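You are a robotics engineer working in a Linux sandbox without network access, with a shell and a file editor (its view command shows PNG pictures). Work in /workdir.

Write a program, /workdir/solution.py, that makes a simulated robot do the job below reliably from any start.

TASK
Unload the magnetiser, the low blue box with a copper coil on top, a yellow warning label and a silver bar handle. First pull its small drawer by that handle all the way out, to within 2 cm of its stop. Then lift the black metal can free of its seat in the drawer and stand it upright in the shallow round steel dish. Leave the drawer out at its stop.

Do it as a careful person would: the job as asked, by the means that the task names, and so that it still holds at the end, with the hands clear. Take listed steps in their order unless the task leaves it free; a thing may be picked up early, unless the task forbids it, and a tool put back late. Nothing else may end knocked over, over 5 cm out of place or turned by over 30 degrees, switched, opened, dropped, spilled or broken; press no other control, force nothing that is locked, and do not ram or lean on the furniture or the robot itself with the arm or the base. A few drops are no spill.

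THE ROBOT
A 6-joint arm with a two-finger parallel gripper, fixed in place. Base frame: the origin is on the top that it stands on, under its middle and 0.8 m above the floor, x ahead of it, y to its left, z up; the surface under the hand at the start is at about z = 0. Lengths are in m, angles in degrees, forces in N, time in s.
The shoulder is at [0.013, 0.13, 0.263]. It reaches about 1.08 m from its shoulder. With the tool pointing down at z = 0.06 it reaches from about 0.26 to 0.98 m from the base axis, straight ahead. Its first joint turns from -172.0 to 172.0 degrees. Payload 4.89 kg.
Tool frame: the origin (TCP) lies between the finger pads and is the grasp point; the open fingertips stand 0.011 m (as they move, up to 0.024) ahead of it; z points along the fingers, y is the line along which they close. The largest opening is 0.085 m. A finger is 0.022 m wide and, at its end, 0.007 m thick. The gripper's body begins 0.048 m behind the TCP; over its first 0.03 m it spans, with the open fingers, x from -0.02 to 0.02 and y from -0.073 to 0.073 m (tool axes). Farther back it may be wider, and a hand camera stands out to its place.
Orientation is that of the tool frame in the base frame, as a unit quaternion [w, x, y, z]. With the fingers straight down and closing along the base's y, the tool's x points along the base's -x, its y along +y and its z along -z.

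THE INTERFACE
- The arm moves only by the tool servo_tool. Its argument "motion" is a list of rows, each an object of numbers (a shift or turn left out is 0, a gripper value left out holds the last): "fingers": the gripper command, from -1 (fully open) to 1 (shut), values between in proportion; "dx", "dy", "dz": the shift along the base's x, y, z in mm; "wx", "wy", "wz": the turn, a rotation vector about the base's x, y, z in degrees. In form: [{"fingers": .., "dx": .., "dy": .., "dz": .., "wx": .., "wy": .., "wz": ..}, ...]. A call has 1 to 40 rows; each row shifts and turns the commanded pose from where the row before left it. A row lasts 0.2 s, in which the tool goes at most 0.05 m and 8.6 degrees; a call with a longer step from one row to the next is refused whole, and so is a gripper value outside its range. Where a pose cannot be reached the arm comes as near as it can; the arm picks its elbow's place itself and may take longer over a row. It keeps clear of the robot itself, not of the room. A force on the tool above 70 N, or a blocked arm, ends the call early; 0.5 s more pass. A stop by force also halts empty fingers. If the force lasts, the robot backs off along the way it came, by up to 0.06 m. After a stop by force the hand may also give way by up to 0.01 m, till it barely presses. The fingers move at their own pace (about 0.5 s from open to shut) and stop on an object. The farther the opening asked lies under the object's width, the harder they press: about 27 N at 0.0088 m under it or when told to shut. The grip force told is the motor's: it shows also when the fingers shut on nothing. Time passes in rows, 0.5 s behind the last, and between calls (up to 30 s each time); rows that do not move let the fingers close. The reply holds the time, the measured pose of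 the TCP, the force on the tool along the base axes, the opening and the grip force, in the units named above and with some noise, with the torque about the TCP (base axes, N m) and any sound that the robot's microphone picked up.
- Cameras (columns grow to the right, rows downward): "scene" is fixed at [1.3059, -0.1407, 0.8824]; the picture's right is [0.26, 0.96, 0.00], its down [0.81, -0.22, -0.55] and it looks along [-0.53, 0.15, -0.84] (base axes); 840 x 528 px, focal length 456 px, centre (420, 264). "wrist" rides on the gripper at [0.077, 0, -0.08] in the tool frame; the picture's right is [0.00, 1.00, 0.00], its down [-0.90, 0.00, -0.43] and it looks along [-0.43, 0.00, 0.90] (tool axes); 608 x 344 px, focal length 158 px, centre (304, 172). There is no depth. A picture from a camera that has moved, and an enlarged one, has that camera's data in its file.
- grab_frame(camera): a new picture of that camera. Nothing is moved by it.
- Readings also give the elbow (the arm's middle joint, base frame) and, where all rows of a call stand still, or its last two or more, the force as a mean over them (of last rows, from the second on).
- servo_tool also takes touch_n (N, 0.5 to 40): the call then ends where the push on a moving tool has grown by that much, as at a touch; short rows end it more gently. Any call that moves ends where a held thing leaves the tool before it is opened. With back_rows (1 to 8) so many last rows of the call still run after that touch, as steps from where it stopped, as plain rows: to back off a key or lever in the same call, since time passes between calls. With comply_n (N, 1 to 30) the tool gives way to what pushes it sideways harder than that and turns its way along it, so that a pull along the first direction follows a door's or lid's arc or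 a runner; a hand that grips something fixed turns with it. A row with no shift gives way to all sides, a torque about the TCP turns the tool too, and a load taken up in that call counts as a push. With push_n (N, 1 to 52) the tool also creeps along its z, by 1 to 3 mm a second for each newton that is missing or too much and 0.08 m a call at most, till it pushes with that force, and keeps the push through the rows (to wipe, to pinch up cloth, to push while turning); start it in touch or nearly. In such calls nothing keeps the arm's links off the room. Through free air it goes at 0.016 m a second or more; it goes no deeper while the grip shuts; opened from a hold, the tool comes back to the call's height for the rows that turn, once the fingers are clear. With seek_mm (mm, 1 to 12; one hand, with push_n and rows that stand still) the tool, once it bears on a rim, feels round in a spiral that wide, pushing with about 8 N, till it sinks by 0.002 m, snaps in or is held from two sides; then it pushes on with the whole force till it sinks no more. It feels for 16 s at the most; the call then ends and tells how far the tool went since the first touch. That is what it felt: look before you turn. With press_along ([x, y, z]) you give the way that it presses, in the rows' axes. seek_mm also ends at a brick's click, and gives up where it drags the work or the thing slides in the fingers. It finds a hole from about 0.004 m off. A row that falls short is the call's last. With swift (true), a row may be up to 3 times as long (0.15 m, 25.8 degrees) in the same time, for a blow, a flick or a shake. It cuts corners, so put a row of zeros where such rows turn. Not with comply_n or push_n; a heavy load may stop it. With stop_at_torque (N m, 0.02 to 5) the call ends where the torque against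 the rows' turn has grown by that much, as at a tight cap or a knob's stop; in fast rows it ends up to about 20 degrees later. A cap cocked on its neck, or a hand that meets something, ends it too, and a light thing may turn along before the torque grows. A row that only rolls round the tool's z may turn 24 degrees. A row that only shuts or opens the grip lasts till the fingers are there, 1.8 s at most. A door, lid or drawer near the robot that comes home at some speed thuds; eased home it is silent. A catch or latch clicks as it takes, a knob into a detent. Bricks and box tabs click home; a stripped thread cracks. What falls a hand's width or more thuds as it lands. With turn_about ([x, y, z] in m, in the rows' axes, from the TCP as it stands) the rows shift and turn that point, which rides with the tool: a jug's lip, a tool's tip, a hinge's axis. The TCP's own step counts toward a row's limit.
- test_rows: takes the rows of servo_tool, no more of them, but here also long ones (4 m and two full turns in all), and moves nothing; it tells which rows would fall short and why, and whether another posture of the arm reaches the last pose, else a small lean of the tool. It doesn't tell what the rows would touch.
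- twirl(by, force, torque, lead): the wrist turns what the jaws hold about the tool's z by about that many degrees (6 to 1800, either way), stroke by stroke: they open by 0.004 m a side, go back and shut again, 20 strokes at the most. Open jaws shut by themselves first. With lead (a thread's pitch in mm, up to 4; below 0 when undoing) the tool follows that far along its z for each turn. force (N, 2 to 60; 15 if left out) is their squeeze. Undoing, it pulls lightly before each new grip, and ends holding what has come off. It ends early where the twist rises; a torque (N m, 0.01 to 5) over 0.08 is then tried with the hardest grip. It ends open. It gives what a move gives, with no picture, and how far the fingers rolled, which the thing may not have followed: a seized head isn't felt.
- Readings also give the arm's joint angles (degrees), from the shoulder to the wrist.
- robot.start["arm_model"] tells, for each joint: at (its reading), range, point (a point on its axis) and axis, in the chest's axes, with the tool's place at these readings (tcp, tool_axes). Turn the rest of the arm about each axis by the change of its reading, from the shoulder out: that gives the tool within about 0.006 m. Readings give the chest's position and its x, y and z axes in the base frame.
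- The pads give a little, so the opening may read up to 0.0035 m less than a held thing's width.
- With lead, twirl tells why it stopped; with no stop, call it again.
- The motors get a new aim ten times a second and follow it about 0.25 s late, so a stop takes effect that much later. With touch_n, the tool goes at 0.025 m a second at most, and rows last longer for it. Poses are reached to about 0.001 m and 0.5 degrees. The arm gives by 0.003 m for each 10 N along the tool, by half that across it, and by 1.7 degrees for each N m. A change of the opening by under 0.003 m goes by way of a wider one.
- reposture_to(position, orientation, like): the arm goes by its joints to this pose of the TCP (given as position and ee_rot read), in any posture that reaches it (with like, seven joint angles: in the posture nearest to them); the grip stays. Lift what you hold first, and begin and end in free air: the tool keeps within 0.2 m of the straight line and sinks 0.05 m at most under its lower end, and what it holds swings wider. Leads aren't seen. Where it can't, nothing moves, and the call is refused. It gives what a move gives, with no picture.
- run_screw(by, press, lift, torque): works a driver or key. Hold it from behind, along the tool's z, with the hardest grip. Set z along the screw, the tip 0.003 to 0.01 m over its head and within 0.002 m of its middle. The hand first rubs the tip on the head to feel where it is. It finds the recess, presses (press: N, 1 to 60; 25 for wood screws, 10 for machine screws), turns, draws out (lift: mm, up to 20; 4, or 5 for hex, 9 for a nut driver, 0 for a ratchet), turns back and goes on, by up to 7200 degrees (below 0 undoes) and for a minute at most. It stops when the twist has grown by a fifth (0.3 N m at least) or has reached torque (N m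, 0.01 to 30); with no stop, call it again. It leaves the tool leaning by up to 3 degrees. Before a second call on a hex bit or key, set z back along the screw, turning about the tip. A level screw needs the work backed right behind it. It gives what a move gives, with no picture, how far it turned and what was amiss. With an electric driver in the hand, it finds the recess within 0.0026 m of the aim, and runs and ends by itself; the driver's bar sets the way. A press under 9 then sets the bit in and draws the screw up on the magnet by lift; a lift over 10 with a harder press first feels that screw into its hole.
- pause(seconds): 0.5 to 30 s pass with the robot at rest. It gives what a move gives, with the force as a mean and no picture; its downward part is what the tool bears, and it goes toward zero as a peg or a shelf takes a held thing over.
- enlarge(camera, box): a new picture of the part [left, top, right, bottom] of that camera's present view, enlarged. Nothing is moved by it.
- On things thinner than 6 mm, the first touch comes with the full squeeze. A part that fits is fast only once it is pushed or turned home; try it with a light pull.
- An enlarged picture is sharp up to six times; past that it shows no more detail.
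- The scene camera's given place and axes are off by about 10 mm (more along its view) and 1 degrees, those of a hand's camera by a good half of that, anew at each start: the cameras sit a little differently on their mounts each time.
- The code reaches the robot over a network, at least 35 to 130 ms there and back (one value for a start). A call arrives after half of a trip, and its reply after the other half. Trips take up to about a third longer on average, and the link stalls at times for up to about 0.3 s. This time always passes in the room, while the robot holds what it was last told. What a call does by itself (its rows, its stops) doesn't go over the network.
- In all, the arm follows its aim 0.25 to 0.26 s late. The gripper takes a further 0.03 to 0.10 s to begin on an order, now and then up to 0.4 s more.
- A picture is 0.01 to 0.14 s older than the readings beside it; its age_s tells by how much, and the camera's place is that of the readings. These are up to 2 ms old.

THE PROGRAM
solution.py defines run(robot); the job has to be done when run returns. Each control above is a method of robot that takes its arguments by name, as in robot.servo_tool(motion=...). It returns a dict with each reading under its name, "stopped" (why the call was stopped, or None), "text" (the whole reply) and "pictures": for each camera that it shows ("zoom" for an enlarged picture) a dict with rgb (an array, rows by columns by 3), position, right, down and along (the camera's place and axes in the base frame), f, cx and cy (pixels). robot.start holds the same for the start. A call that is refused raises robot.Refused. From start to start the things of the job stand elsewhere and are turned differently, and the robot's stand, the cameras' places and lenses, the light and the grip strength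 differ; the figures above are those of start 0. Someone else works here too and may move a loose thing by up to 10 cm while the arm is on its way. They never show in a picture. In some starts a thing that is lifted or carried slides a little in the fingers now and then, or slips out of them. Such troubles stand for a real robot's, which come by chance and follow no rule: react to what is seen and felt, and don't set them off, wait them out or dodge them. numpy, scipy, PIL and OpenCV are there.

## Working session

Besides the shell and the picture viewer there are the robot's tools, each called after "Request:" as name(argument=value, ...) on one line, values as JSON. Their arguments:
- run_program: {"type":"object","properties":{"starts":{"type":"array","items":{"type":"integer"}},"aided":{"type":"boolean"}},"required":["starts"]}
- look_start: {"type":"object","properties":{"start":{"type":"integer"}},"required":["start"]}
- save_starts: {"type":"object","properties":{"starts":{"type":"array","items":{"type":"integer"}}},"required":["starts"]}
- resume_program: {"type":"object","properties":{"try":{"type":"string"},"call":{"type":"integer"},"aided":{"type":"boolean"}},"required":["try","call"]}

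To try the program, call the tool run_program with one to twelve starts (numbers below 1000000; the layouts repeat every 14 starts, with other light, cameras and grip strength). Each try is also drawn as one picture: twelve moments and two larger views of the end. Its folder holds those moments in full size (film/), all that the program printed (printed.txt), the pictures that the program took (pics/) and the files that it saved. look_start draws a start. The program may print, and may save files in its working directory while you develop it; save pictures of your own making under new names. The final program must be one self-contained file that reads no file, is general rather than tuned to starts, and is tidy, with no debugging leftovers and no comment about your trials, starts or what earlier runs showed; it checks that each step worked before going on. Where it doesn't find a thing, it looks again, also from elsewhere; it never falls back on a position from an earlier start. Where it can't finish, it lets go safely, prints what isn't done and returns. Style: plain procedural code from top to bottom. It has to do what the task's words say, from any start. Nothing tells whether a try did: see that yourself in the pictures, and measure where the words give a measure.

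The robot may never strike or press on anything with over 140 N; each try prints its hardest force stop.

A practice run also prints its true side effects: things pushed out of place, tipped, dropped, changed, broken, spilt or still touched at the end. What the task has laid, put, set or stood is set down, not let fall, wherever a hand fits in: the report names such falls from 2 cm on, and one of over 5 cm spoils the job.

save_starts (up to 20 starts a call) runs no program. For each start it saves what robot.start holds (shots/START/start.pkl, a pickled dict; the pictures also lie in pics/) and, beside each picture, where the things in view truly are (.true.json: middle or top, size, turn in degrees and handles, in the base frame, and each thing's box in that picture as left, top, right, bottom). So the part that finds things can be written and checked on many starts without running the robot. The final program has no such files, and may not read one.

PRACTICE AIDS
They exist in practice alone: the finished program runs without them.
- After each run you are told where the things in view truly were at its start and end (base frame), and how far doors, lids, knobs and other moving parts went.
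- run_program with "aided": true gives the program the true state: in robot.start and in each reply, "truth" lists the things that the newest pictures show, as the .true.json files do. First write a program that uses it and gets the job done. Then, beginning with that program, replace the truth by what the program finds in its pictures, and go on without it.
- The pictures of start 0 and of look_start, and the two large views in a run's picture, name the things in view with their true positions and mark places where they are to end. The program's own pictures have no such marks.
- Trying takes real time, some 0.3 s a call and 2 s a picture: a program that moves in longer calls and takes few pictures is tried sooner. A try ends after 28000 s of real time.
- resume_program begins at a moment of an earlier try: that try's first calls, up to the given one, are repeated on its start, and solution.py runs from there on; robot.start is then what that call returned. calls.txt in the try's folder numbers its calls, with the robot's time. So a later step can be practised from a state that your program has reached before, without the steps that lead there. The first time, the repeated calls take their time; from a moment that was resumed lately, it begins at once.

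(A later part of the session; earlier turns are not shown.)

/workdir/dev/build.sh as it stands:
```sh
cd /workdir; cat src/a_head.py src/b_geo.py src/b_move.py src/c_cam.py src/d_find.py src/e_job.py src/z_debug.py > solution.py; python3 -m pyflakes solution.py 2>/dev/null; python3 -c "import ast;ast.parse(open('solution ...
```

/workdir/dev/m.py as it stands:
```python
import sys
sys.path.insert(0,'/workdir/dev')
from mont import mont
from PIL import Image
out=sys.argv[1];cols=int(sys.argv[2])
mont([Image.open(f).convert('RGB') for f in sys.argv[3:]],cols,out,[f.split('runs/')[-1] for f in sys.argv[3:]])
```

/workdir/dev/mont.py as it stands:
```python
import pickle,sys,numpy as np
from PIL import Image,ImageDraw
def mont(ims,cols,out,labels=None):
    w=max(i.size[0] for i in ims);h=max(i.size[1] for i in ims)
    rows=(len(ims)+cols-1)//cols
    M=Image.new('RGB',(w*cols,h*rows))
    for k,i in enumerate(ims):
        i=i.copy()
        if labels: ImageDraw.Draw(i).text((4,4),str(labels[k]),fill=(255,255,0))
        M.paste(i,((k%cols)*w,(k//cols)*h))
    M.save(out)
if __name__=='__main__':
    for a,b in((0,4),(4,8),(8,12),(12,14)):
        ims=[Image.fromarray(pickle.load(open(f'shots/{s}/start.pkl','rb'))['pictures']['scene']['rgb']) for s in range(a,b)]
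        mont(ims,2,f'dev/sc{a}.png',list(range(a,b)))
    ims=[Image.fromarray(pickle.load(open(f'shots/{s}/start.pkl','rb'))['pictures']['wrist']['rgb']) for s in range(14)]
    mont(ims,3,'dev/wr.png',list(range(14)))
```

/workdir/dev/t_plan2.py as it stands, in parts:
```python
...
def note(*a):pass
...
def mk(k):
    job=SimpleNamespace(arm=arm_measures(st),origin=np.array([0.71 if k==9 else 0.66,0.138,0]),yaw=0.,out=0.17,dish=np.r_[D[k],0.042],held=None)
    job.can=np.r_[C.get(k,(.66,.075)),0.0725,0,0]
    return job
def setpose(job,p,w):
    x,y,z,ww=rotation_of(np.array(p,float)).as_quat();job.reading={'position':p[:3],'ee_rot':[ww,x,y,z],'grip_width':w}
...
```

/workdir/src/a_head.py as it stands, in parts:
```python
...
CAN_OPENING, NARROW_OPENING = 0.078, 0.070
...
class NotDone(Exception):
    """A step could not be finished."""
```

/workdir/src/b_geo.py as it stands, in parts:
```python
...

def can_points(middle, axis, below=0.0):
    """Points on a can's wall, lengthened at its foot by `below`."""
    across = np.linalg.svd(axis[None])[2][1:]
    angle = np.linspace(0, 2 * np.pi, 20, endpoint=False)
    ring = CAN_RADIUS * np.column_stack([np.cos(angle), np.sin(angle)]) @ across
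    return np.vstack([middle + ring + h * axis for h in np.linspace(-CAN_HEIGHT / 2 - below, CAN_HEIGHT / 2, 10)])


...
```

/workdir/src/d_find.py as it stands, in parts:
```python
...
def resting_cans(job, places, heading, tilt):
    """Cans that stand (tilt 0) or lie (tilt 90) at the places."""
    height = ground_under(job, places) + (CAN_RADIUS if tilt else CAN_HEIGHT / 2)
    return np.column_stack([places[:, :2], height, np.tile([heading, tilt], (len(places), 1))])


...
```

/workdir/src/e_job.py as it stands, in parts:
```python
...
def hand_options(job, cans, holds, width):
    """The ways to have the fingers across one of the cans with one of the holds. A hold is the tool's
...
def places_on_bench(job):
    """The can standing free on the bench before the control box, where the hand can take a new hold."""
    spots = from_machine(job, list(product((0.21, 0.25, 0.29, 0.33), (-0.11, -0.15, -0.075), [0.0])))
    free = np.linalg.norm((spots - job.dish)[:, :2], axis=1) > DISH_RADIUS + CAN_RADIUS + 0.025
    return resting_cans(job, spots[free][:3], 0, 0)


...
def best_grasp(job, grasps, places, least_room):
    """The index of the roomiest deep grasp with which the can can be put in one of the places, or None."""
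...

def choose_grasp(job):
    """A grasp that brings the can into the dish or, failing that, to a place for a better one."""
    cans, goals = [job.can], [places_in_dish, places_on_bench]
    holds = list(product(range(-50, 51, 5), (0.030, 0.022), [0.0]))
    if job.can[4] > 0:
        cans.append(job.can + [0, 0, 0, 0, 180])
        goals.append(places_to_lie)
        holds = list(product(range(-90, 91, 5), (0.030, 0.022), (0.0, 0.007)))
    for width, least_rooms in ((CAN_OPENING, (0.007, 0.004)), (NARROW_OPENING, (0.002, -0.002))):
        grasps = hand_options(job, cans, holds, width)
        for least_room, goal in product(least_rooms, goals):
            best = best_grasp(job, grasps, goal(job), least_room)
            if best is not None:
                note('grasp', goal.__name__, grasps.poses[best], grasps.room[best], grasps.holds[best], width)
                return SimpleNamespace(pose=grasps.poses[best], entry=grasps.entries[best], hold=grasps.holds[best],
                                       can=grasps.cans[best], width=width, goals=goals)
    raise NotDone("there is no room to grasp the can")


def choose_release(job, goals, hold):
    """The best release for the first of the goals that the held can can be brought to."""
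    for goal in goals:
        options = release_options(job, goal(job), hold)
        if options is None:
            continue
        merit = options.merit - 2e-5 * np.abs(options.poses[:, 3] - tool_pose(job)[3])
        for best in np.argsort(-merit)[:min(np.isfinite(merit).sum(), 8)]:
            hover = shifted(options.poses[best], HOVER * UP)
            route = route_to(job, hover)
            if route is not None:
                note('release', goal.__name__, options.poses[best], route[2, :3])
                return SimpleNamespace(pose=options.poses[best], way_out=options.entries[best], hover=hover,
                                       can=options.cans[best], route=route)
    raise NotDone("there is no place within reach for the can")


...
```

```bash
cd /workdir; ls runs/012_start7 runs/012_start7/pics; grep -n "" runs/012_start7/calls.txt | sed -n 28,50p | cut -c1-260
```

```text
runs/012_start7:
calls.txt
cams_01_can1.pkl
cams_02_views.pkl
cams_03_can1.pkl
cams_04_views.pkl
film
film.png
notes.txt
pics
printed.txt
solution.py

runs/012_start7/pics:
000_scene.json
000_scene.png
000_wrist.json
000_wrist.png
003_wrist.json
003_wrist.png
004_zoom.json
004_zoom.png
007_zoom.json
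007_zoom.png
009_zoom.json
009_zoom.png
012_zoom.json
012_zoom.png
015_zoom.json
015_zoom.png
018_zoom.json
018_zoom.png
031_zoom.json
031_zoom.png
033_wrist.json
033_wrist.png
034_zoom.json
034_zoom.png
037_zoom.json
037_zoom.png
039_zoom.json
039_zoom.png
042_zoom.json
042_zoom.png
047_zoom.json
047_zoom.png
060_wrist.json
060_wrist.png
061_zoom.json
061_zoom.png
064_zoom.json
064_zoom.png
066_zoom.json
066_zoom.png
069_zoom.json
069_zoom.png
073_zoom.json
073_zoom.png
081_zoom.json
081_zoom.png
083_wrist.json
083_wrist.png
085_wrist.json
085_wrist.png
28:28 57.4 s servo_tool
29:29 57.4 s enlarge
30:30 60.4 s servo_tool
31:31 60.4 s enlarge
32:32 64.4 s servo_tool
33:33 64.7 s enlarge
34:34 74.1 s servo_tool
35:35 80.9 s servo_tool
36:36 81.0 s enlarge
37:37 85.9 s servo_tool
38:38 87.6 s servo_tool
39:39 91.5 s servo_tool
40:40 94.4 s servo_tool
41:41 95.3 s servo_tool
42:42 96.7 s servo_tool
43:43 98.1 s servo_tool
44:44 100.7 s pause
45:45 105.8 s servo_tool
46:46 105.9 s grab_frame
47:47 106.4 s enlarge
48:48 109.0 s servo_tool
49:49 109.0 s enlarge
50:50 111.7 s servo_tool
```

```bash
cd /workdir; cat dev/t_plan2.py; echo ------; cat dev/t_lie.py; nproc
```

```text
import pickle,time,sys
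src=open('solution.py').read()
exec(src[:src.index('DEBUG = {}')])
def note(*a):pass
np.set_printoptions(precision=3,suppress=True,linewidth=220)
st=pickle.load(open('shots/0/start.pkl','rb'))
C={0:(.694,.074),3:(.688,.073),4:(.662,.098),5:(.653,.105),6:(.669,.119),8:(.667,.044),9:(.68,.075),10:(.694,.073),11:(.664,.118),12:(.66,.031)}
D=[(1.099,.027),(1.003,.047),(.952,-.006),(1.024,.027),(.914,.002),(1.01,.013),(1.065,-.001),(.982,.002),(.818,-.015),(.931,-.043),(.894,-.015),(.839,.019),(.816,-.057),(.919,-.036)]
def mk(k):
    job=SimpleNamespace(arm=arm_measures(st),origin=np.array([0.71 if k==9 else 0.66,0.138,0]),yaw=0.,out=0.17,dish=np.r_[D[k],0.042],held=None)
    job.can=np.r_[C.get(k,(.66,.075)),0.0725,0,0]
    return job
def setpose(job,p,w):
    x,y,z,ww=rotation_of(np.array(p,float)).as_quat();job.reading={'position':p[:3],'ee_rot':[ww,x,y,z],'grip_width':w}
def plan(job):
    global note
    setpose(job,[.6,.06,.2,8,35,0],.078)
    t=time.time();log=[]
    note=lambda *a:log.append(a)
    try:
        g=choose_grasp(job);t1=time.time()
        setpose(job,shifted(g.pose,0.052*UP),.06)
        tt=rotation_of(g.pose).inv();job.held=tt.apply(g.can[:3]-g.pose[:3]),tt.apply(can_axes(g.can[None])[0]);job.can=None
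        r=choose_release(job,g.goals,g.hold)
        print(log[0][1][7:],g.pose[3:].round(),'room %.3f'%log[0][3],g.hold,g.width,log[1][1][7:],r.pose[3:].round(),r.route[2,:3],'%.0fs %.0fs'%(t1-t,time.time()-t1))
    except NotDone as e:print('FAIL',e,log)
if __name__=='__main__':
    for k in range(14):print(k,end=' ');plan(mk(k))
------
import sys;sys.path.insert(0,'dev')
from t_plan2 import *
import t_plan2,io,contextlib
from multiprocessing import Pool
def case(seed):
    rng=np.random.default_rng(seed)
    for _ in range(1000):
        k=rng.integers(14);job=mk(k)
        p=np.array([[rng.uniform(0.62,D[k][0]+0.03),rng.uniform(-0.08,0.11),0.]])
        if seed%5==0:p[0,:2]=np.array(D[k])+rng.uniform(-.025,.025,2)
        c=resting_cans(job,p,rng.uniform(0,180),90)[0]
        pts=to_machine(job,can_points(c[:3],can_axes(c[None])[0]))
        if distance_to(solids_now(job),pts).min()>-0.001:break
    job.can=c
    b=io.StringIO()
    with contextlib.redirect_stdout(b):
        print(seed,k,c[:4],end=' ');plan(job)
    return b.getvalue().replace('\n',' ')
if __name__=='__main__':
    import re
    for l in Pool().map(case,range(int(sys.argv[1]))):print(re.sub(' +',' ',l))
2
```

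```bash
cd /workdir; ls runs/012_start4/pics | tail -30; ls runs/012_start4/film
```

```text
034_zoom.json
034_zoom.png
037_zoom.json
037_zoom.png
039_zoom.json
039_zoom.png
042_zoom.json
042_zoom.png
046_zoom.json
046_zoom.png
060_wrist.json
060_wrist.png
061_zoom.json
061_zoom.png
064_zoom.json
064_zoom.png
066_zoom.json
066_zoom.png
069_zoom.json
069_zoom.png
073_zoom.json
073_zoom.png
081_zoom.json
081_zoom.png
083_wrist.json
083_wrist.png
085_wrist.json
085_wrist.png
088_wrist.json
088_wrist.png
00_0s.png
01_16s.png
02_28s.png
03_44s.png
04_57s.png
05_72s.png
06_90s.png
07_103s.png
08_120s.png
09_140s.png
10_158s.png
11_171s.png
```

```bash
cd /workdir; python3 dev/m.py dev/a.png 3 runs/012_start4/pics/0{64,66,69,73,81,83}_*.png
```

```text
(no output)
```

View /workdir/dev/a.png

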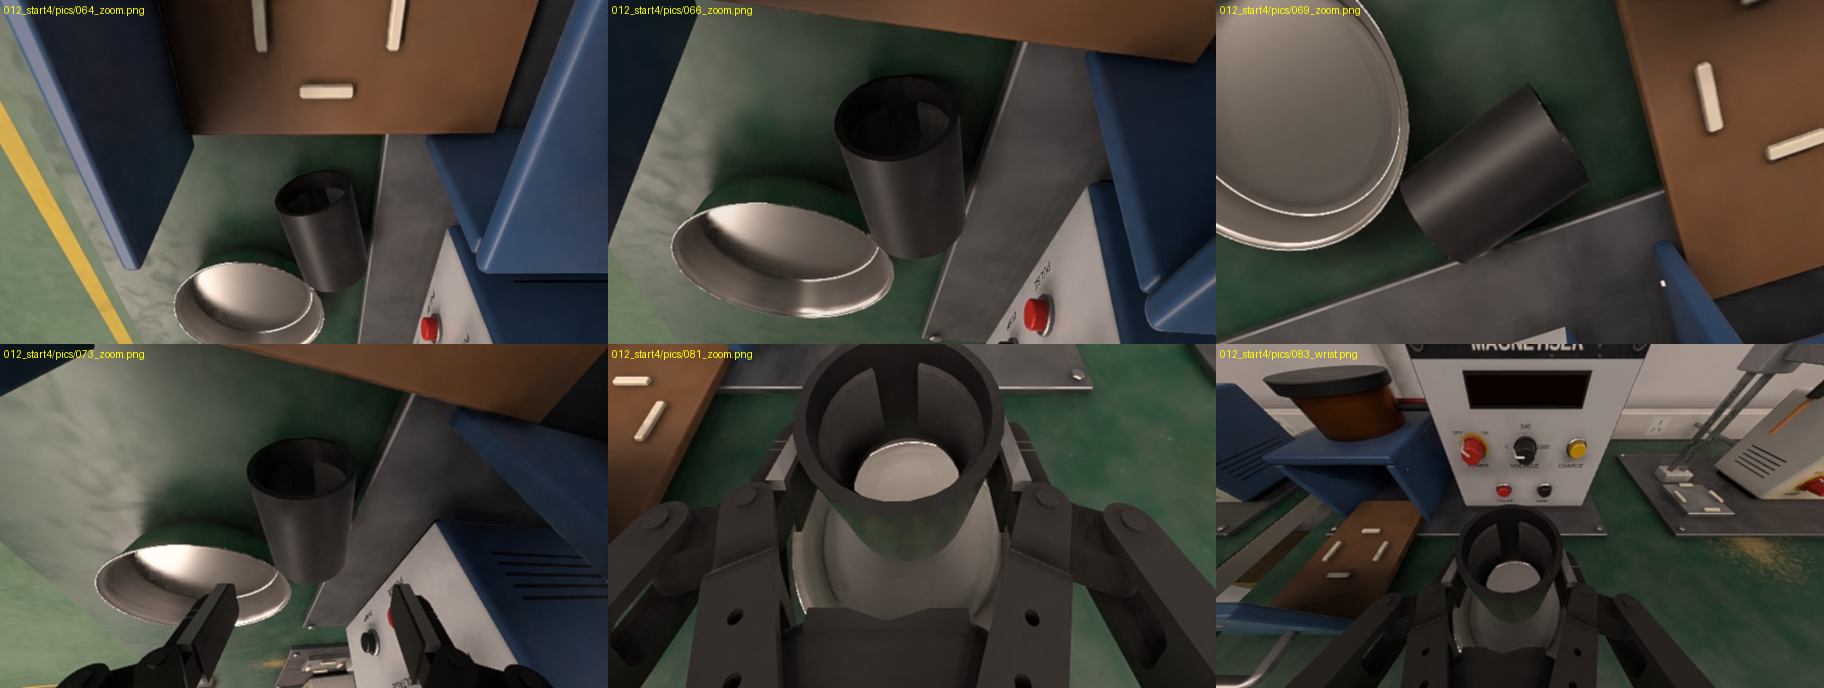

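```bash
cd /workdir; ls runs/012_start13/pics runs/012_start10/pics | grep png | tr '\n' ' '; python3 dev/m.py dev/a.png 2 runs/012_start4/pics/081_zoom.png runs/012_start7/pics/081_zoom.png $(ls runs/012_start13/pics/*zoom.png | tail -1) $(ls runs/012_start10/pics/*zoom.png | tail -1)
```

```text
000_scene.png 000_wrist.png 003_wrist.png 004_zoom.png 007_zoom.png 009_zoom.png 012_zoom.png 015_zoom.png 018_zoom.png 035_zoom.png 037_wrist.png 038_zoom.png 041_zoom.png 043_zoom.png 046_zoom.png 051_zoom.png 062_wrist.png 063_zoom.png 066_zoom.png 068_zoom.png 071_zoom.png 075_zoom.png 088_wrist.png 089_zoom.png 091_zoom.png 093_zoom.png 096_zoom.png 100_zoom.png 106_zoom.png 108_wrist.png 111_wrist.png 113_wrist.png 000_scene.png 000_wrist.png 003_wrist.png 004_zoom.png 007_zoom.png 009_zoom.png 012_zoom.png 015_zoom.png 018_zoom.png 031_zoom.png 033_wrist.png 034_zoom.png 037_zoom.png 039_zoom.png 042_zoom.png 047_zoom.png 060_wrist.png 061_zoom.png 064_zoom.png 066_zoom.png 069_zoom.png 073_zoom.png 083_wrist.png 084_zoom.png 086_zoom.png 088_zoom.png 091_zoom.png 095_zoom.png 101_zoom.png 104_wrist.png 
```

View /workdir/dev/a.png

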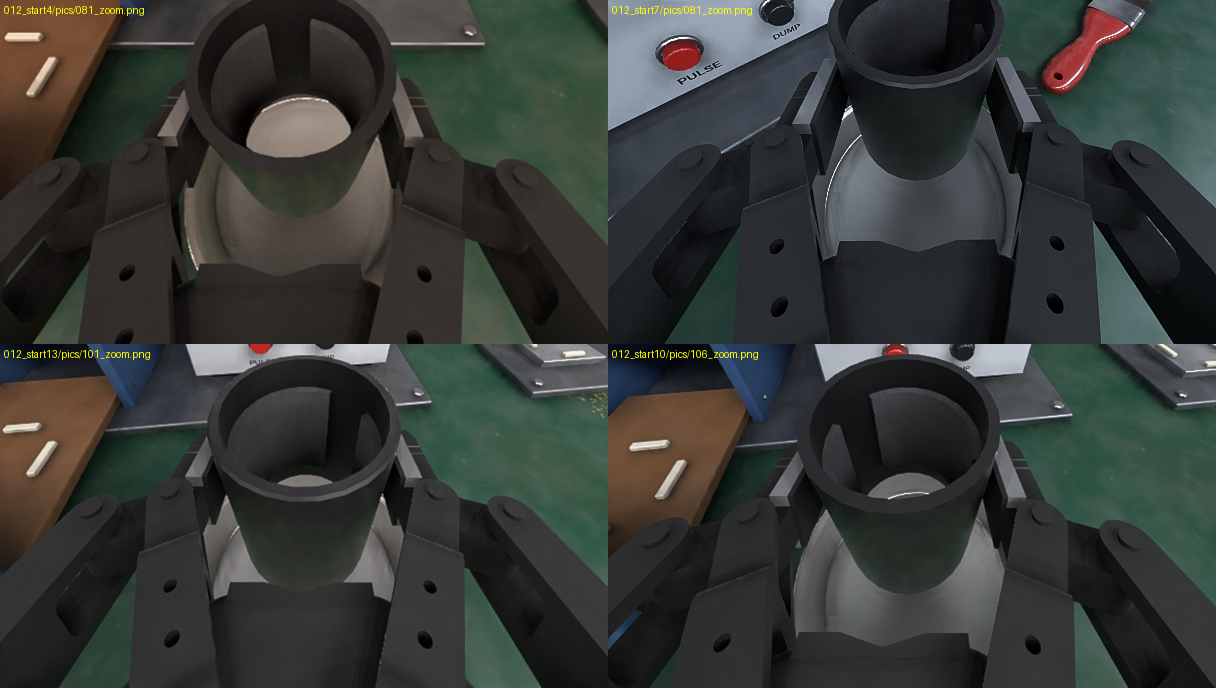

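```bash
cd /workdir; for d in runs/00[7-9]* runs/010*; do echo -n "$(basename $d): "; grep -E " (grasp|unmoved) " $d/notes.txt | sed -E 's/ +/ /g; s/\[\(.*//' | cut -d' ' -f2- | tr '\n' '|' | cut -c1-220; echo; done
```

```text
007_start0: grasp True [ 0.6952 0.075 0.0929 -15. -50. -0. ] [ 0.747 0.0611 0.1379 -15. -50. -0. ] 0.0077 0.022 |

007_start12: grasp True [ 0.6601 0.0281 0.0854 -82.5 0. 0. ] [ 0.6601 0.0281 0.1554 -82.5 0. 0. ] 0.0169 0.03 |

008_start15: grasp True [ 0.6592 0.0752 0.0937 -135. -20. -0. ] [ 0.6423 0.0583 0.1595 -135. -20. -0. ] 0.0168 0.022 |

008_start16: grasp True [ 0.6585 0.0735 0.0853 -127.5 -5. -0. ] [ 0.6548 0.0687 0.155 -127.5 -5. -0. ] 0.0158 0.03 |

008_start17: grasp True [ 0.6887 0.0754 0.0925 -127.5 -20. -0. ] [ 0.6887 0.0754 0.1625 -127.5 -20. -0. ] 0.0174 0.022 |

008_start18: grasp True [ 0.6632 0.098 0.0925 -120. -30. -0. ] [ 0.6457 0.0677 0.1531 -120. -30. -0. ] 0.0184 0.022 |

008_start19: grasp True [ 0.6542 0.1055 0.0932 -105. -30. -0. ] [ 0.6452 0.0717 0.1538 -105. -30. -0. ] 0.0211 0.022 |grasp True [ 0.668 0.0909 0.0932 -127.5 -30. -0. ] [ 0.6467 0.0631 0.1538 -127.5 -30. -0. ] 0.0167 0.022 |

008_start20: grasp True [ 0.6712 0.1197 0.0932 -97.5 -35. -0. ] [ 0.666 0.0799 0.1505 -97.5 -35. -0. ] 0.0199 0.022 |

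008_start21: grasp True [ 0.6601 0.0745 0.0847 -127.5 -5. -0. ] [ 0.6564 0.0697 0.1544 -127.5 -5. -0. ] 0.0158 0.03 |

009_start22: grasp True [ 0.665 0.0437 0.0849 67.5 -5. -0. ] [ 0.6673 0.0494 0.1546 67.5 -5. -0. ] 0.0179 0.03 |

009_start23: grasp True [ 0.6822 0.074 0.0852 -60. -5. -0. ] [ 0.6853 0.0687 0.1549 -60. -5. -0. ] 0.0158 0.03 |grasp True [ 0.686 0.0914 0.0932 -120. -30. -0. ] [ 0.686 0.0914 0.1632 -120. -30. -0. ] 0.0165 0.022 |

009_start24: grasp True [ 0.6929 0.0736 0.0854 -127.5 -5. -0. ] [ 0.6892 0.0688 0.1552 -127.5 -5. -0. ] 0.0158 0.03 |

009_start25: grasp True [ 0.6652 0.1204 0.0931 -90. -35. -0. ] [ 0.6652 0.0802 0.1504 -90. -35. -0. ] 0.0223 0.022 |

009_start26: grasp True [ 0.6617 0.0265 0.0848 -90. 0. 0. ] [ 0.6617 0.0265 0.1548 -90. 0. 0. ] 0.017 0.03 |grasp True [ 0.6657 0.0467 0.0848 105. -5. -0. ] [ 0.6642 0.0526 0.1545 105. -5. -0. ] 0.018 0.03 |

009_start27: grasp True [ 0.6592 0.0739 0.0852 -52.5 -5. -0. ] [ 0.663 0.069 0.155 -52.5 -5. -0. ] 0.0158 0.03 |

009_start28: 
010_start27: grasp True [ 0.6581 0.0742 0.0792 -45. -10. 0. ] 0.014 0.036 |unmoved [ 0.917 -0.0355 0.0422] 0.5938 0.6514 |unmoved [ 0.917 -0.0355 0.0422] 0.5949 0.6515 |unmoved [ 0.917 -0.0355 0.0422] 0.5907 0.6508 |

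010_start28: grasp True [ 0.6947 0.0752 0.0921 22.5 30. -0. ] 0.0072 0.022 |unmoved [1.099 0.028 0.0411] 0.7513 0.7881 |

010_start29: grasp True [ 0.6592 0.077 0.0794 -120. -15. 0. ] 0.0218 0.036 |unmoved [1.0035 0.049 0.0424] 0.3807 0.6009 |

010_start32: grasp True [ 0.6632 0.0992 0.0793 90. 5. 0. ] 0.0126 0.036 |unmoved [0.914 0.002 0.0423] 0.7672 0.7699 |unmoved [0.9145 0.002 0.0423] 0.7668 0.7696 |

010_start39: grasp True [ 0.6642 0.1197 0.0795 90. 15. 0. ] 0.017 0.036 |unmoved [0.8385 0.0185 0.0425] 0.7932 0.7851 |

010_start40: grasp True [ 0.6599 0.0339 0.0791 67.5 -15. 0. ] 0.0202 0.036 |unmoved [ 0.8145 -0.0575 0.0421] 0.5594 0.5881 |unmoved [ 0.8145 -0.0575 0.0421] 0.5575 0.5881 |
```

```bash
cd /workdir; python3 - <<'E'
import re
p='src/e_job.py'; s=open(p).read()
old=s[s.index('def choose_grasp(job):'):s.index('def choose_release(')]
new='''def choose_grasp(job):
    """A grasp that brings the can into the dish or, failing that, to a place for a better one.
    A toppled can is stood on its other end only where no grasp is left."""
    cans, goals = [job.can], [places_in_dish, places_on_bench]
    holds = list(product(range(-50, 51, 5), (0.030, 0.022), [0.0]))
    if job.can[4] > 0:
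        cans.append(end_for_end(job.can))
        goals.append(places_to_lie)
        holds = list(product(range(-90, 91, 5), (0.030, 0.022), (0.0, 0.007)))
        holds += list(product((-105, -90, -75, 75, 90, 105), [0.045], (0.0, 0.007)))
    for can, (width, least_rooms) in product(cans, ((CAN_OPENING, (0.007, 0.004)), (NARROW_OPENING, (0.002, -0.002)))):
        grasps = hand_options(job, [can], holds, width)
        for least_room, goal in product(least_rooms, goals):
            best = best_grasp(job, grasps, goal(job), least_room)
            if best is not None:
                note('grasp', goal.__name__, grasps.poses[best], grasps.room[best], grasps.holds[best], width, can[4])
                return SimpleNamespace(pose=grasps.poses[best], entry=grasps.entries[best], hold=grasps.holds[best],
                                       width=width, goals=goals, can=can)
    raise NotDone("there is no room to grasp the can")


'''
s=s.replace(old,new)
open(p,'w').write(s)
p='src/b_geo.py'; s=open(p).read()
s=s.replace('''def can_points(''','''def end_for_end(can):
    return can + [0, 0, 0, 0, 180]


def can_points(''',1)
open(p,'w').write(s)
p='dev/t_lie.py'; s=open(p).read()
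s=s.replace('rng.uniform(0,180)','rng.uniform(0,360)');open(p,'w').write(s)
p='dev/t_plan2.py'; s=open(p).read()
s=s.replace("g.hold,g.width,","g.hold,g.width,'FLIP' if g.can[4]>180 else '',");open(p,'w').write(s)
E
bash dev/build.sh; time OMP_NUM_THREADS=1 python3 dev/t_lie.py 40
```

```text
0 9 [ 0.94 -0.049 0.044 48.635] to_lie [ 49. -0. -15.] room 0.010 [90. 0.045 0.007] 0.078 to_lie [ 0. -0. 0.] [ 0.933 -0.046 0.136] 1s 0s 
1 3 [ 0.859 -0.075 0.03 271.265] in_dish [-89. -65. 0.] room 0.014 [25. 0.03 0. ] 0.078 in_dish [-37. 25. -0.] [ 0.941 -0.03 0.184] 4s 1s 
2 11 [ 0.694 0.075 0.06 33.09 ] to_lie [33. -0. 8.] room 0.010 [90. 0.045 0. ] 0.078 to_lie [ 0. -0. 0.] [0.778 0.083 0.159] 2s 1s 
3 11 [ 0.679 0.072 0.06 209.578] in_dish [32. 15. -8.] room 0.009 [-75. 0.03 0. ] 0.078 in_dish [-83. -75. -0.] [0.754 0.043 0.184] 2s 1s 
4 2 [ 0.793 0.002 0.03 284.021] in_dish [-76. -65. 0.] room 0.006 [25. 0.03 0. ] 0.078 in_dish [-60. 25. 0.] [ 0.874 -0.008 0.184] 3s 1s 
5 4 [ 0.929 -0.007 0.044 53.654] to_lie [ 54. -0. -15.] room 0.009 [90. 0.045 0.007] 0.078 to_lie [ 0. -0. 0.] [ 0.919 -0.003 0.136] 1s 0s 
6 6 [ 0.783 -0.01 0.03 134.819] to_lie [-45. -15. 0.] room 0.005 [-105. 0.045 0.007] 0.078 to_lie [ -2. -15. -8.] [0.83 0.008 0.122] 2s 0s 
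7 8 [0.688 0.086 0.06 1.896] to_lie [-174. 14. -16.] room 0.006 [-75. 0.045 0.007] 0.078 to_lie [-178. 15. -8.] [0.777 0.066 0.136] 2s 0s 
8 4 [ 0.902 -0.006 0.044 157.637] to_lie [-22. -0. -15.] room 0.009 [-90. 0.045 0.007] 0.078 to_lie [ 0. -0. 0.] [ 0.911 -0.001 0.136] 2s 0s 
9 13 [ 0.718 0.061 0.06 100.709] to_lie [101. -0. 30.] room 0.013 [90. 0.045 0. ] 0.078 to_lie [ 0. -0. 0.] [0.835 0.047 0.129] 1s 0s 
10 8 [ 0.809 -0.026 0.044 218.111] to_lie [-144. 15. 8.] room 0.010 [105. 0.045 0.007] 0.078 to_lie [-178. 15. -8.] [ 0.817 -0.019 0.136] 2s 0s 
11 1 [ 0.826 0.034 0.03 10.328] in_dish [ 10. -30. -0.] room 0.013 [60. 0.03 0. ] 0.078 in_dish [53. 60. -0.] [1.003 0.037 0.154] 2s 0s 
12 3 [ 0.772 -0.036 0.03 241.36 ] in_dish [ 68. -40. 10.] room 0.009 [50. 0.022 0.007] 0.078 FLIP in_dish [68. 50. 0.] [0.903 0.004 0.196] 3s 1s 
13 12 [ 0.813 0.074 0.03 94.121] to_lie [94. -0. 0.] room 0.016 [90. 0.045 0. ] 0.078 to_lie [ 0. -0. 0.] [0.837 0.046 0.115] 1s 1s 
14 1 [ 0.813 0.029 0.03 268.676] in_dish [-98. -24. -16.] room 0.008 [65. 0.03 0.007] 0.078 in_dish [52. 65. 0.] [0.907 0.028 0.187] 3s 1s 
15 6 [ 1.053 0.008 0.044 27.124] to_lie [ 31. 14. -16.] room 0.002 [105. 0.045 0. ] 0.07 to_lie [ 0. 15. 0.] [0.959 0.017 0.115] 0s 0s 
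16 7 [ 0.789 -0.062 0.03 125.309] to_lie [125. 15. 0.] room 0.015 [105. 0.045 0. ] 0.078 to_lie [ 0. 15. 0.] [ 0.885 -0.031 0.129] 1s 0s 
17 5 [ 0.858 -0.035 0.03 237.131] in_dish [-123. -65. 0.] room 0.014 [25. 0.03 0. ] 0.078 in_dish [-45. 25. -0.] [ 0.93 -0.016 0.184] 5s 1s 
18 10 [ 0.628 0.06 0.06 242.136] to_lie [-116. -15. 8.] room 0.009 [75. 0.045 0.007] 0.078 to_lie [ -2. -15. -8.] [0.771 0.062 0.166] 1s 4s 
19 4 [ 0.721 0.094 0.06 334.107] in_dish [-13. -59. 15.] room 0.011 [30. 0.03 0.007] 0.078 in_dish [-15. 30. 0.] [0.824 0.044 0.19 ] 2s 1s 
20 12 [ 0.817 -0.062 0.044 25.79 ] in_dish [-154. 20. 0.] room 0.007 [-70. 0.03 0. ] 0.078 in_dish [-105. -70. -0.] [ 0.822 -0.057 0.154] 3s 0s 
21 0 [ 0.844 -0.08 0.03 93.692] in_dish [-86. 25. 0.] room 0.014 [-65. 0.03 0. ] 0.078 in_dish [-150. -65. 0.] [ 0.971 -0.02 0.184] 3s 1s 
22 11 [ 0.647 0.054 0.06 309.022] to_lie [129. -15. 0.] room 0.010 [-105. 0.045 0. ] 0.078 to_lie [ 0. -15. 0.] [0.744 0.037 0.229] 1s 8s 
23 0 [ 0.947 -0.056 0.03 40.935] on_bench [-141. 15. 8.] room 0.015 [-75. 0.045 0.007] 0.078 on_bench [-90. -75. 0.] [ 0.908 -0.017 0.127] 1s 0s 
24 5 [ 0.79 0.029 0.03 182.304] on_bench [ 2. 15. 0.] room 0.007 [-75. 0.045 0. ] 0.078 on_bench [-90. -75. 0.] [0.831 0.009 0.125] 1s 0s 
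25 12 [ 0.812 -0.063 0.044 49.647] in_dish [-130. 20. 0.] room 0.013 [-70. 0.03 0. ] 0.078 in_dish [-105. -70. -0.] [ 0.818 -0.055 0.154] 4s 0s 
26 12 [ 0.656 0.053 0.06 86.313] to_lie [ 88. -15. 8.] room 0.012 [75. 0.045 0.007] 0.078 to_lie [ 2. -15. 8.] [0.763 0.057 0.122] 1s 1s 
27 9 [0.938 0.07 0.03 3.607] to_lie [ 4. -0. 0.] room -0.002 [90. 0.022 0. ] 0.07 to_lie [ 0. -0. 0.] [0.955 0.014 0.129] 0s 0s 
28 9 [ 0.922 0.065 0.03 11.591] in_dish [12. 15. 0.] room -0.002 [-75. 0.03 0. ] 0.07 FLIP in_dish [-97. -75. 0.] [0.884 0.006 0.154] 3s 0s 
29 13 [ 0.787 0.019 0.03 95.473] in_dish [-85. 20. 0.] room 0.008 [-70. 0.03 0. ] 0.078 in_dish [-98. -70. -0.] [ 0.852 -0.002 0.154] 2s 0s 
30 1 [ 1.008 0.061 0.044 312.328] to_lie [-48. -0. 15.] room 0.009 [90. 0.045 0.007] 0.078 to_lie [ 0. -0. 8.] [0.936 0.044 0.122] 0s 0s 
31 7 [ 0.647 0.048 0.06 170.116] in_dish [-7. 20. -8.] room 0.005 [-70. 0.03 0. ] 0.078 in_dish [-128. -70. 0.] [0.808 0.026 0.184] 1s 1s 
32 5 [ 0.851 -0.002 0.03 54.86 ] in_dish [ 51. -25. -8.] room 0.014 [65. 0.03 0.007] 0.078 in_dish [52. 65. 0.] [1.006 0.011 0.157] 2s 1s 
33 6 [ 0.9 -0.012 0.03 272.295] in_dish [-88. -60. 0.] room 0.014 [30. 0.03 0. ] 0.078 in_dish [-30. 30. -0.] [ 0.983 -0.013 0.154] 3s 1s 
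34 0 [ 0.866 0.07 0.03 317.06 ] in_dish [-43. -25. 0.] room 0.014 [65. 0.03 0. ] 0.078 in_dish [-8. 65. 0.] [0.987 0.044 0.184] 2s 1s 
35 10 [ 0.893 -0.026 0.044 104.271] in_dish [-76. 20. 0.] room 0.011 [-70. 0.03 0. ] 0.078 in_dish [-90. -70. 0.] [ 0.892 -0.014 0.154] 3s 0s 
36 12 [ 0.712 0.045 0.06 336.391] in_dish [-37. -21. -32.] room 0.005 [65. 0.03 0.007] 0.078 in_dish [68. 65. 0.] [ 0.771 -0.011 0.217] 1s 2s 
37 0 [ 0.976 -0.034 0.03 46.538] on_bench [-137. 14. 16.] room 0.009 [-75. 0.045 0.007] 0.078 on_bench [-90. -75. 0.] [ 0.922 -0.006 0.127] 1s 0s 
38 3 [ 0.728 0.057 0.06 228.461] to_lie [-132. -0. -8.] room 0.019 [90. 0.045 0. ] 0.078 to_lie [ 0. -0. 0.] [0.799 0.043 0.115] 1s 0s 
39 13 [ 0.797 -0.054 0.03 110.299] to_lie [-70. -0. 0.] room 0.003 [-90. 0.045 0. ] 0.07 to_lie [ 0. -0. 0.] [ 0.86 -0.046 0.129] 2s 0s 
real	0m55.174s
user	1m39.168s
sys	0m6.465s
```

```bash
cd /workdir; cat > dev/t_lie2.py <<'E'
import sys;sys.path.insert(0,'dev')
from t_plan2 import *
import t_plan2,io,contextlib
from multiprocessing import Pool
def case(k):
    out=[]
    for name in ('dish','bench'):
        row='%2d %-5s'%(k,name)
        for h in range(0,360,45):
            job=mk(k);setpose(job,[.6,.06,.2,8,35,0],.078)
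            sp=job.dish[None] if name=='dish' else places_on_bench(job)[:1,:3]
            job.can=resting_cans(job,sp,h,90)[0]
            holds = list(product(range(-90, 91, 5), (0.030, 0.022), (0.0, 0.007)))+list(product((-105, -90, -75, 75, 90, 105), [0.045], (0.0, 0.007)))
            g=hand_options(job,[job.can],holds,CAN_OPENING)
            r=''
            for nm,goal in (('D',places_in_dish),('B',places_on_bench)):
                b=best_grasp(job,g,goal(job),0.004)
                if b is not None: r='%s%2.0f/%+3.0f'%(nm,g.room[b]*1000,g.holds[b][0]);break
            row+=' %-8s'%(r or '-')
        out.append(row+' %s'%sp[0,:2].round(2))
    return '\n'.join(out)
if __name__=='__main__':
    print('        ',*['%-8d'%h for h in range(0,360,45)])
    for l in Pool().map(case,range(14)):print(l)
E
time OMP_NUM_THREADS=1 python3 dev/t_lie2.py
```

```text
         0        45       90       135      180      225      270      315     multiprocessing.pool.RemoteTraceback: 
"""
Traceback (most recent call last):
  File "/workdir/dev/t_lie2.py", line 12, in case
    job.can=resting_cans(job,sp,h,90)[0]
            ~~~~~~~~~~~~~~~~~~~~~~~~~^^^
IndexError: index 0 is out of bounds for axis 0 with size 0
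"""

The above exception was the direct cause of the following exception:

Traceback (most recent call last):
  File "/workdir/dev/t_lie2.py", line 24, in <module>
    for l in Pool().map(case,range(14)):print(l)
             ~~~~~~~~~~^^^^^^^^^^^^^^^^
IndexError: index 0 is out of bounds for axis 0 with size 0

real	2m22.409s
user	3m53.454s
sys	0m11.641s
```

```bash
cd /workdir; python3 - <<'E'
p='src/e_job.py'; s=open(p).read()
s=s.replace("product((0.21, 0.25, 0.29, 0.33), (-0.11, -0.15, -0.075), [0.0])","product((0.21, 0.25, 0.29, 0.33, 0.37, 0.41), (-0.11, -0.15, -0.075), [0.0])")
open(p,'w').write(s)
p='dev/t_lie2.py'; s=open(p).read()
s=s.replace("for l in Pool().map(case,range(14)):print(l)","for l in Pool().imap(case,range(14)):print(l,flush=True)").replace("range(0,360,45)","(0,45,90,180,270,315)")
open(p,'w').write(s)
E
bash dev/build.sh; time OMP_NUM_THREADS=1 python3 dev/t_lie2.py
```

```text
         0        45       90       180      270      315     
 0 dish  -        -        -        D10/-50  -        -        [1.1  0.03]
 0 bench B 9/-75  D14/+65  -        D13/-65  D13/+40  D14/+65  [0.87 0.03]
 1 dish  -        -        -        D11/-70  D 8/-70  -        [1.   0.05]
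 1 bench B 9/-75  D 9/+65  -        D14/-70  D13/+25  D 6/+60  [0.87 0.03]
 2 dish  -        -        D10/+65  D11/-70  D10/+50  -        [ 0.95 -0.01]
 2 bench -        -        -        D 9/-65  -        -        [1.07 0.06]
 3 dish  -        -        -        D11/-70  D 7/+65  -        [1.02 0.03]
 3 bench B 9/-75  D10/+65  -        D14/-70  D14/+25  D14/+65  [0.87 0.03]
 4 dish  -        D 8/-70  D10/+65  D11/-70  D11/-70  D 8/-70  [0.91 0.  ]
 4 bench -        -        -        D 8/-70  -        -        [1.03 0.06]
 5 dish  -        -        B 6/-75  D11/-70  D 7/+65  -        [1.01 0.01]
 5 bench B 9/-75  D10/+65  -        D14/-70  D14/+65  D14/+65  [0.87 0.03]
 6 dish  -        -        -        D10/-65  -        -        [ 1.06 -0.  ]
 6 bench B 9/-75  D14/+65  -        D14/-70  D14/+30  D14/+65  [0.87 0.03]multiprocessing.pool.RemoteTraceback: 
"""
Traceback (most recent call last):
  File "/workdir/dev/t_lie2.py", line 12, in case
    job.can=resting_cans(job,sp,h,90)[0]
            ~~~~~~~~~~~~~~~~~~~~~~~~~^^^
IndexError: index 0 is out of bounds for axis 0 with size 0
"""

The above exception was the direct cause of the following exception:

Traceback (most recent call last):
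  File "/workdir/dev/t_lie2.py", line 24, in <module>
    for l in Pool().imap(case,range(14)):print(l,flush=True)
             ~~~~~~~~~~~^^^^^^^^^^^^^^^^
IndexError: index 0 is out of bounds for axis 0 with size 0

real	1m0.875s
user	1m54.911s
sys	0m5.473s
```

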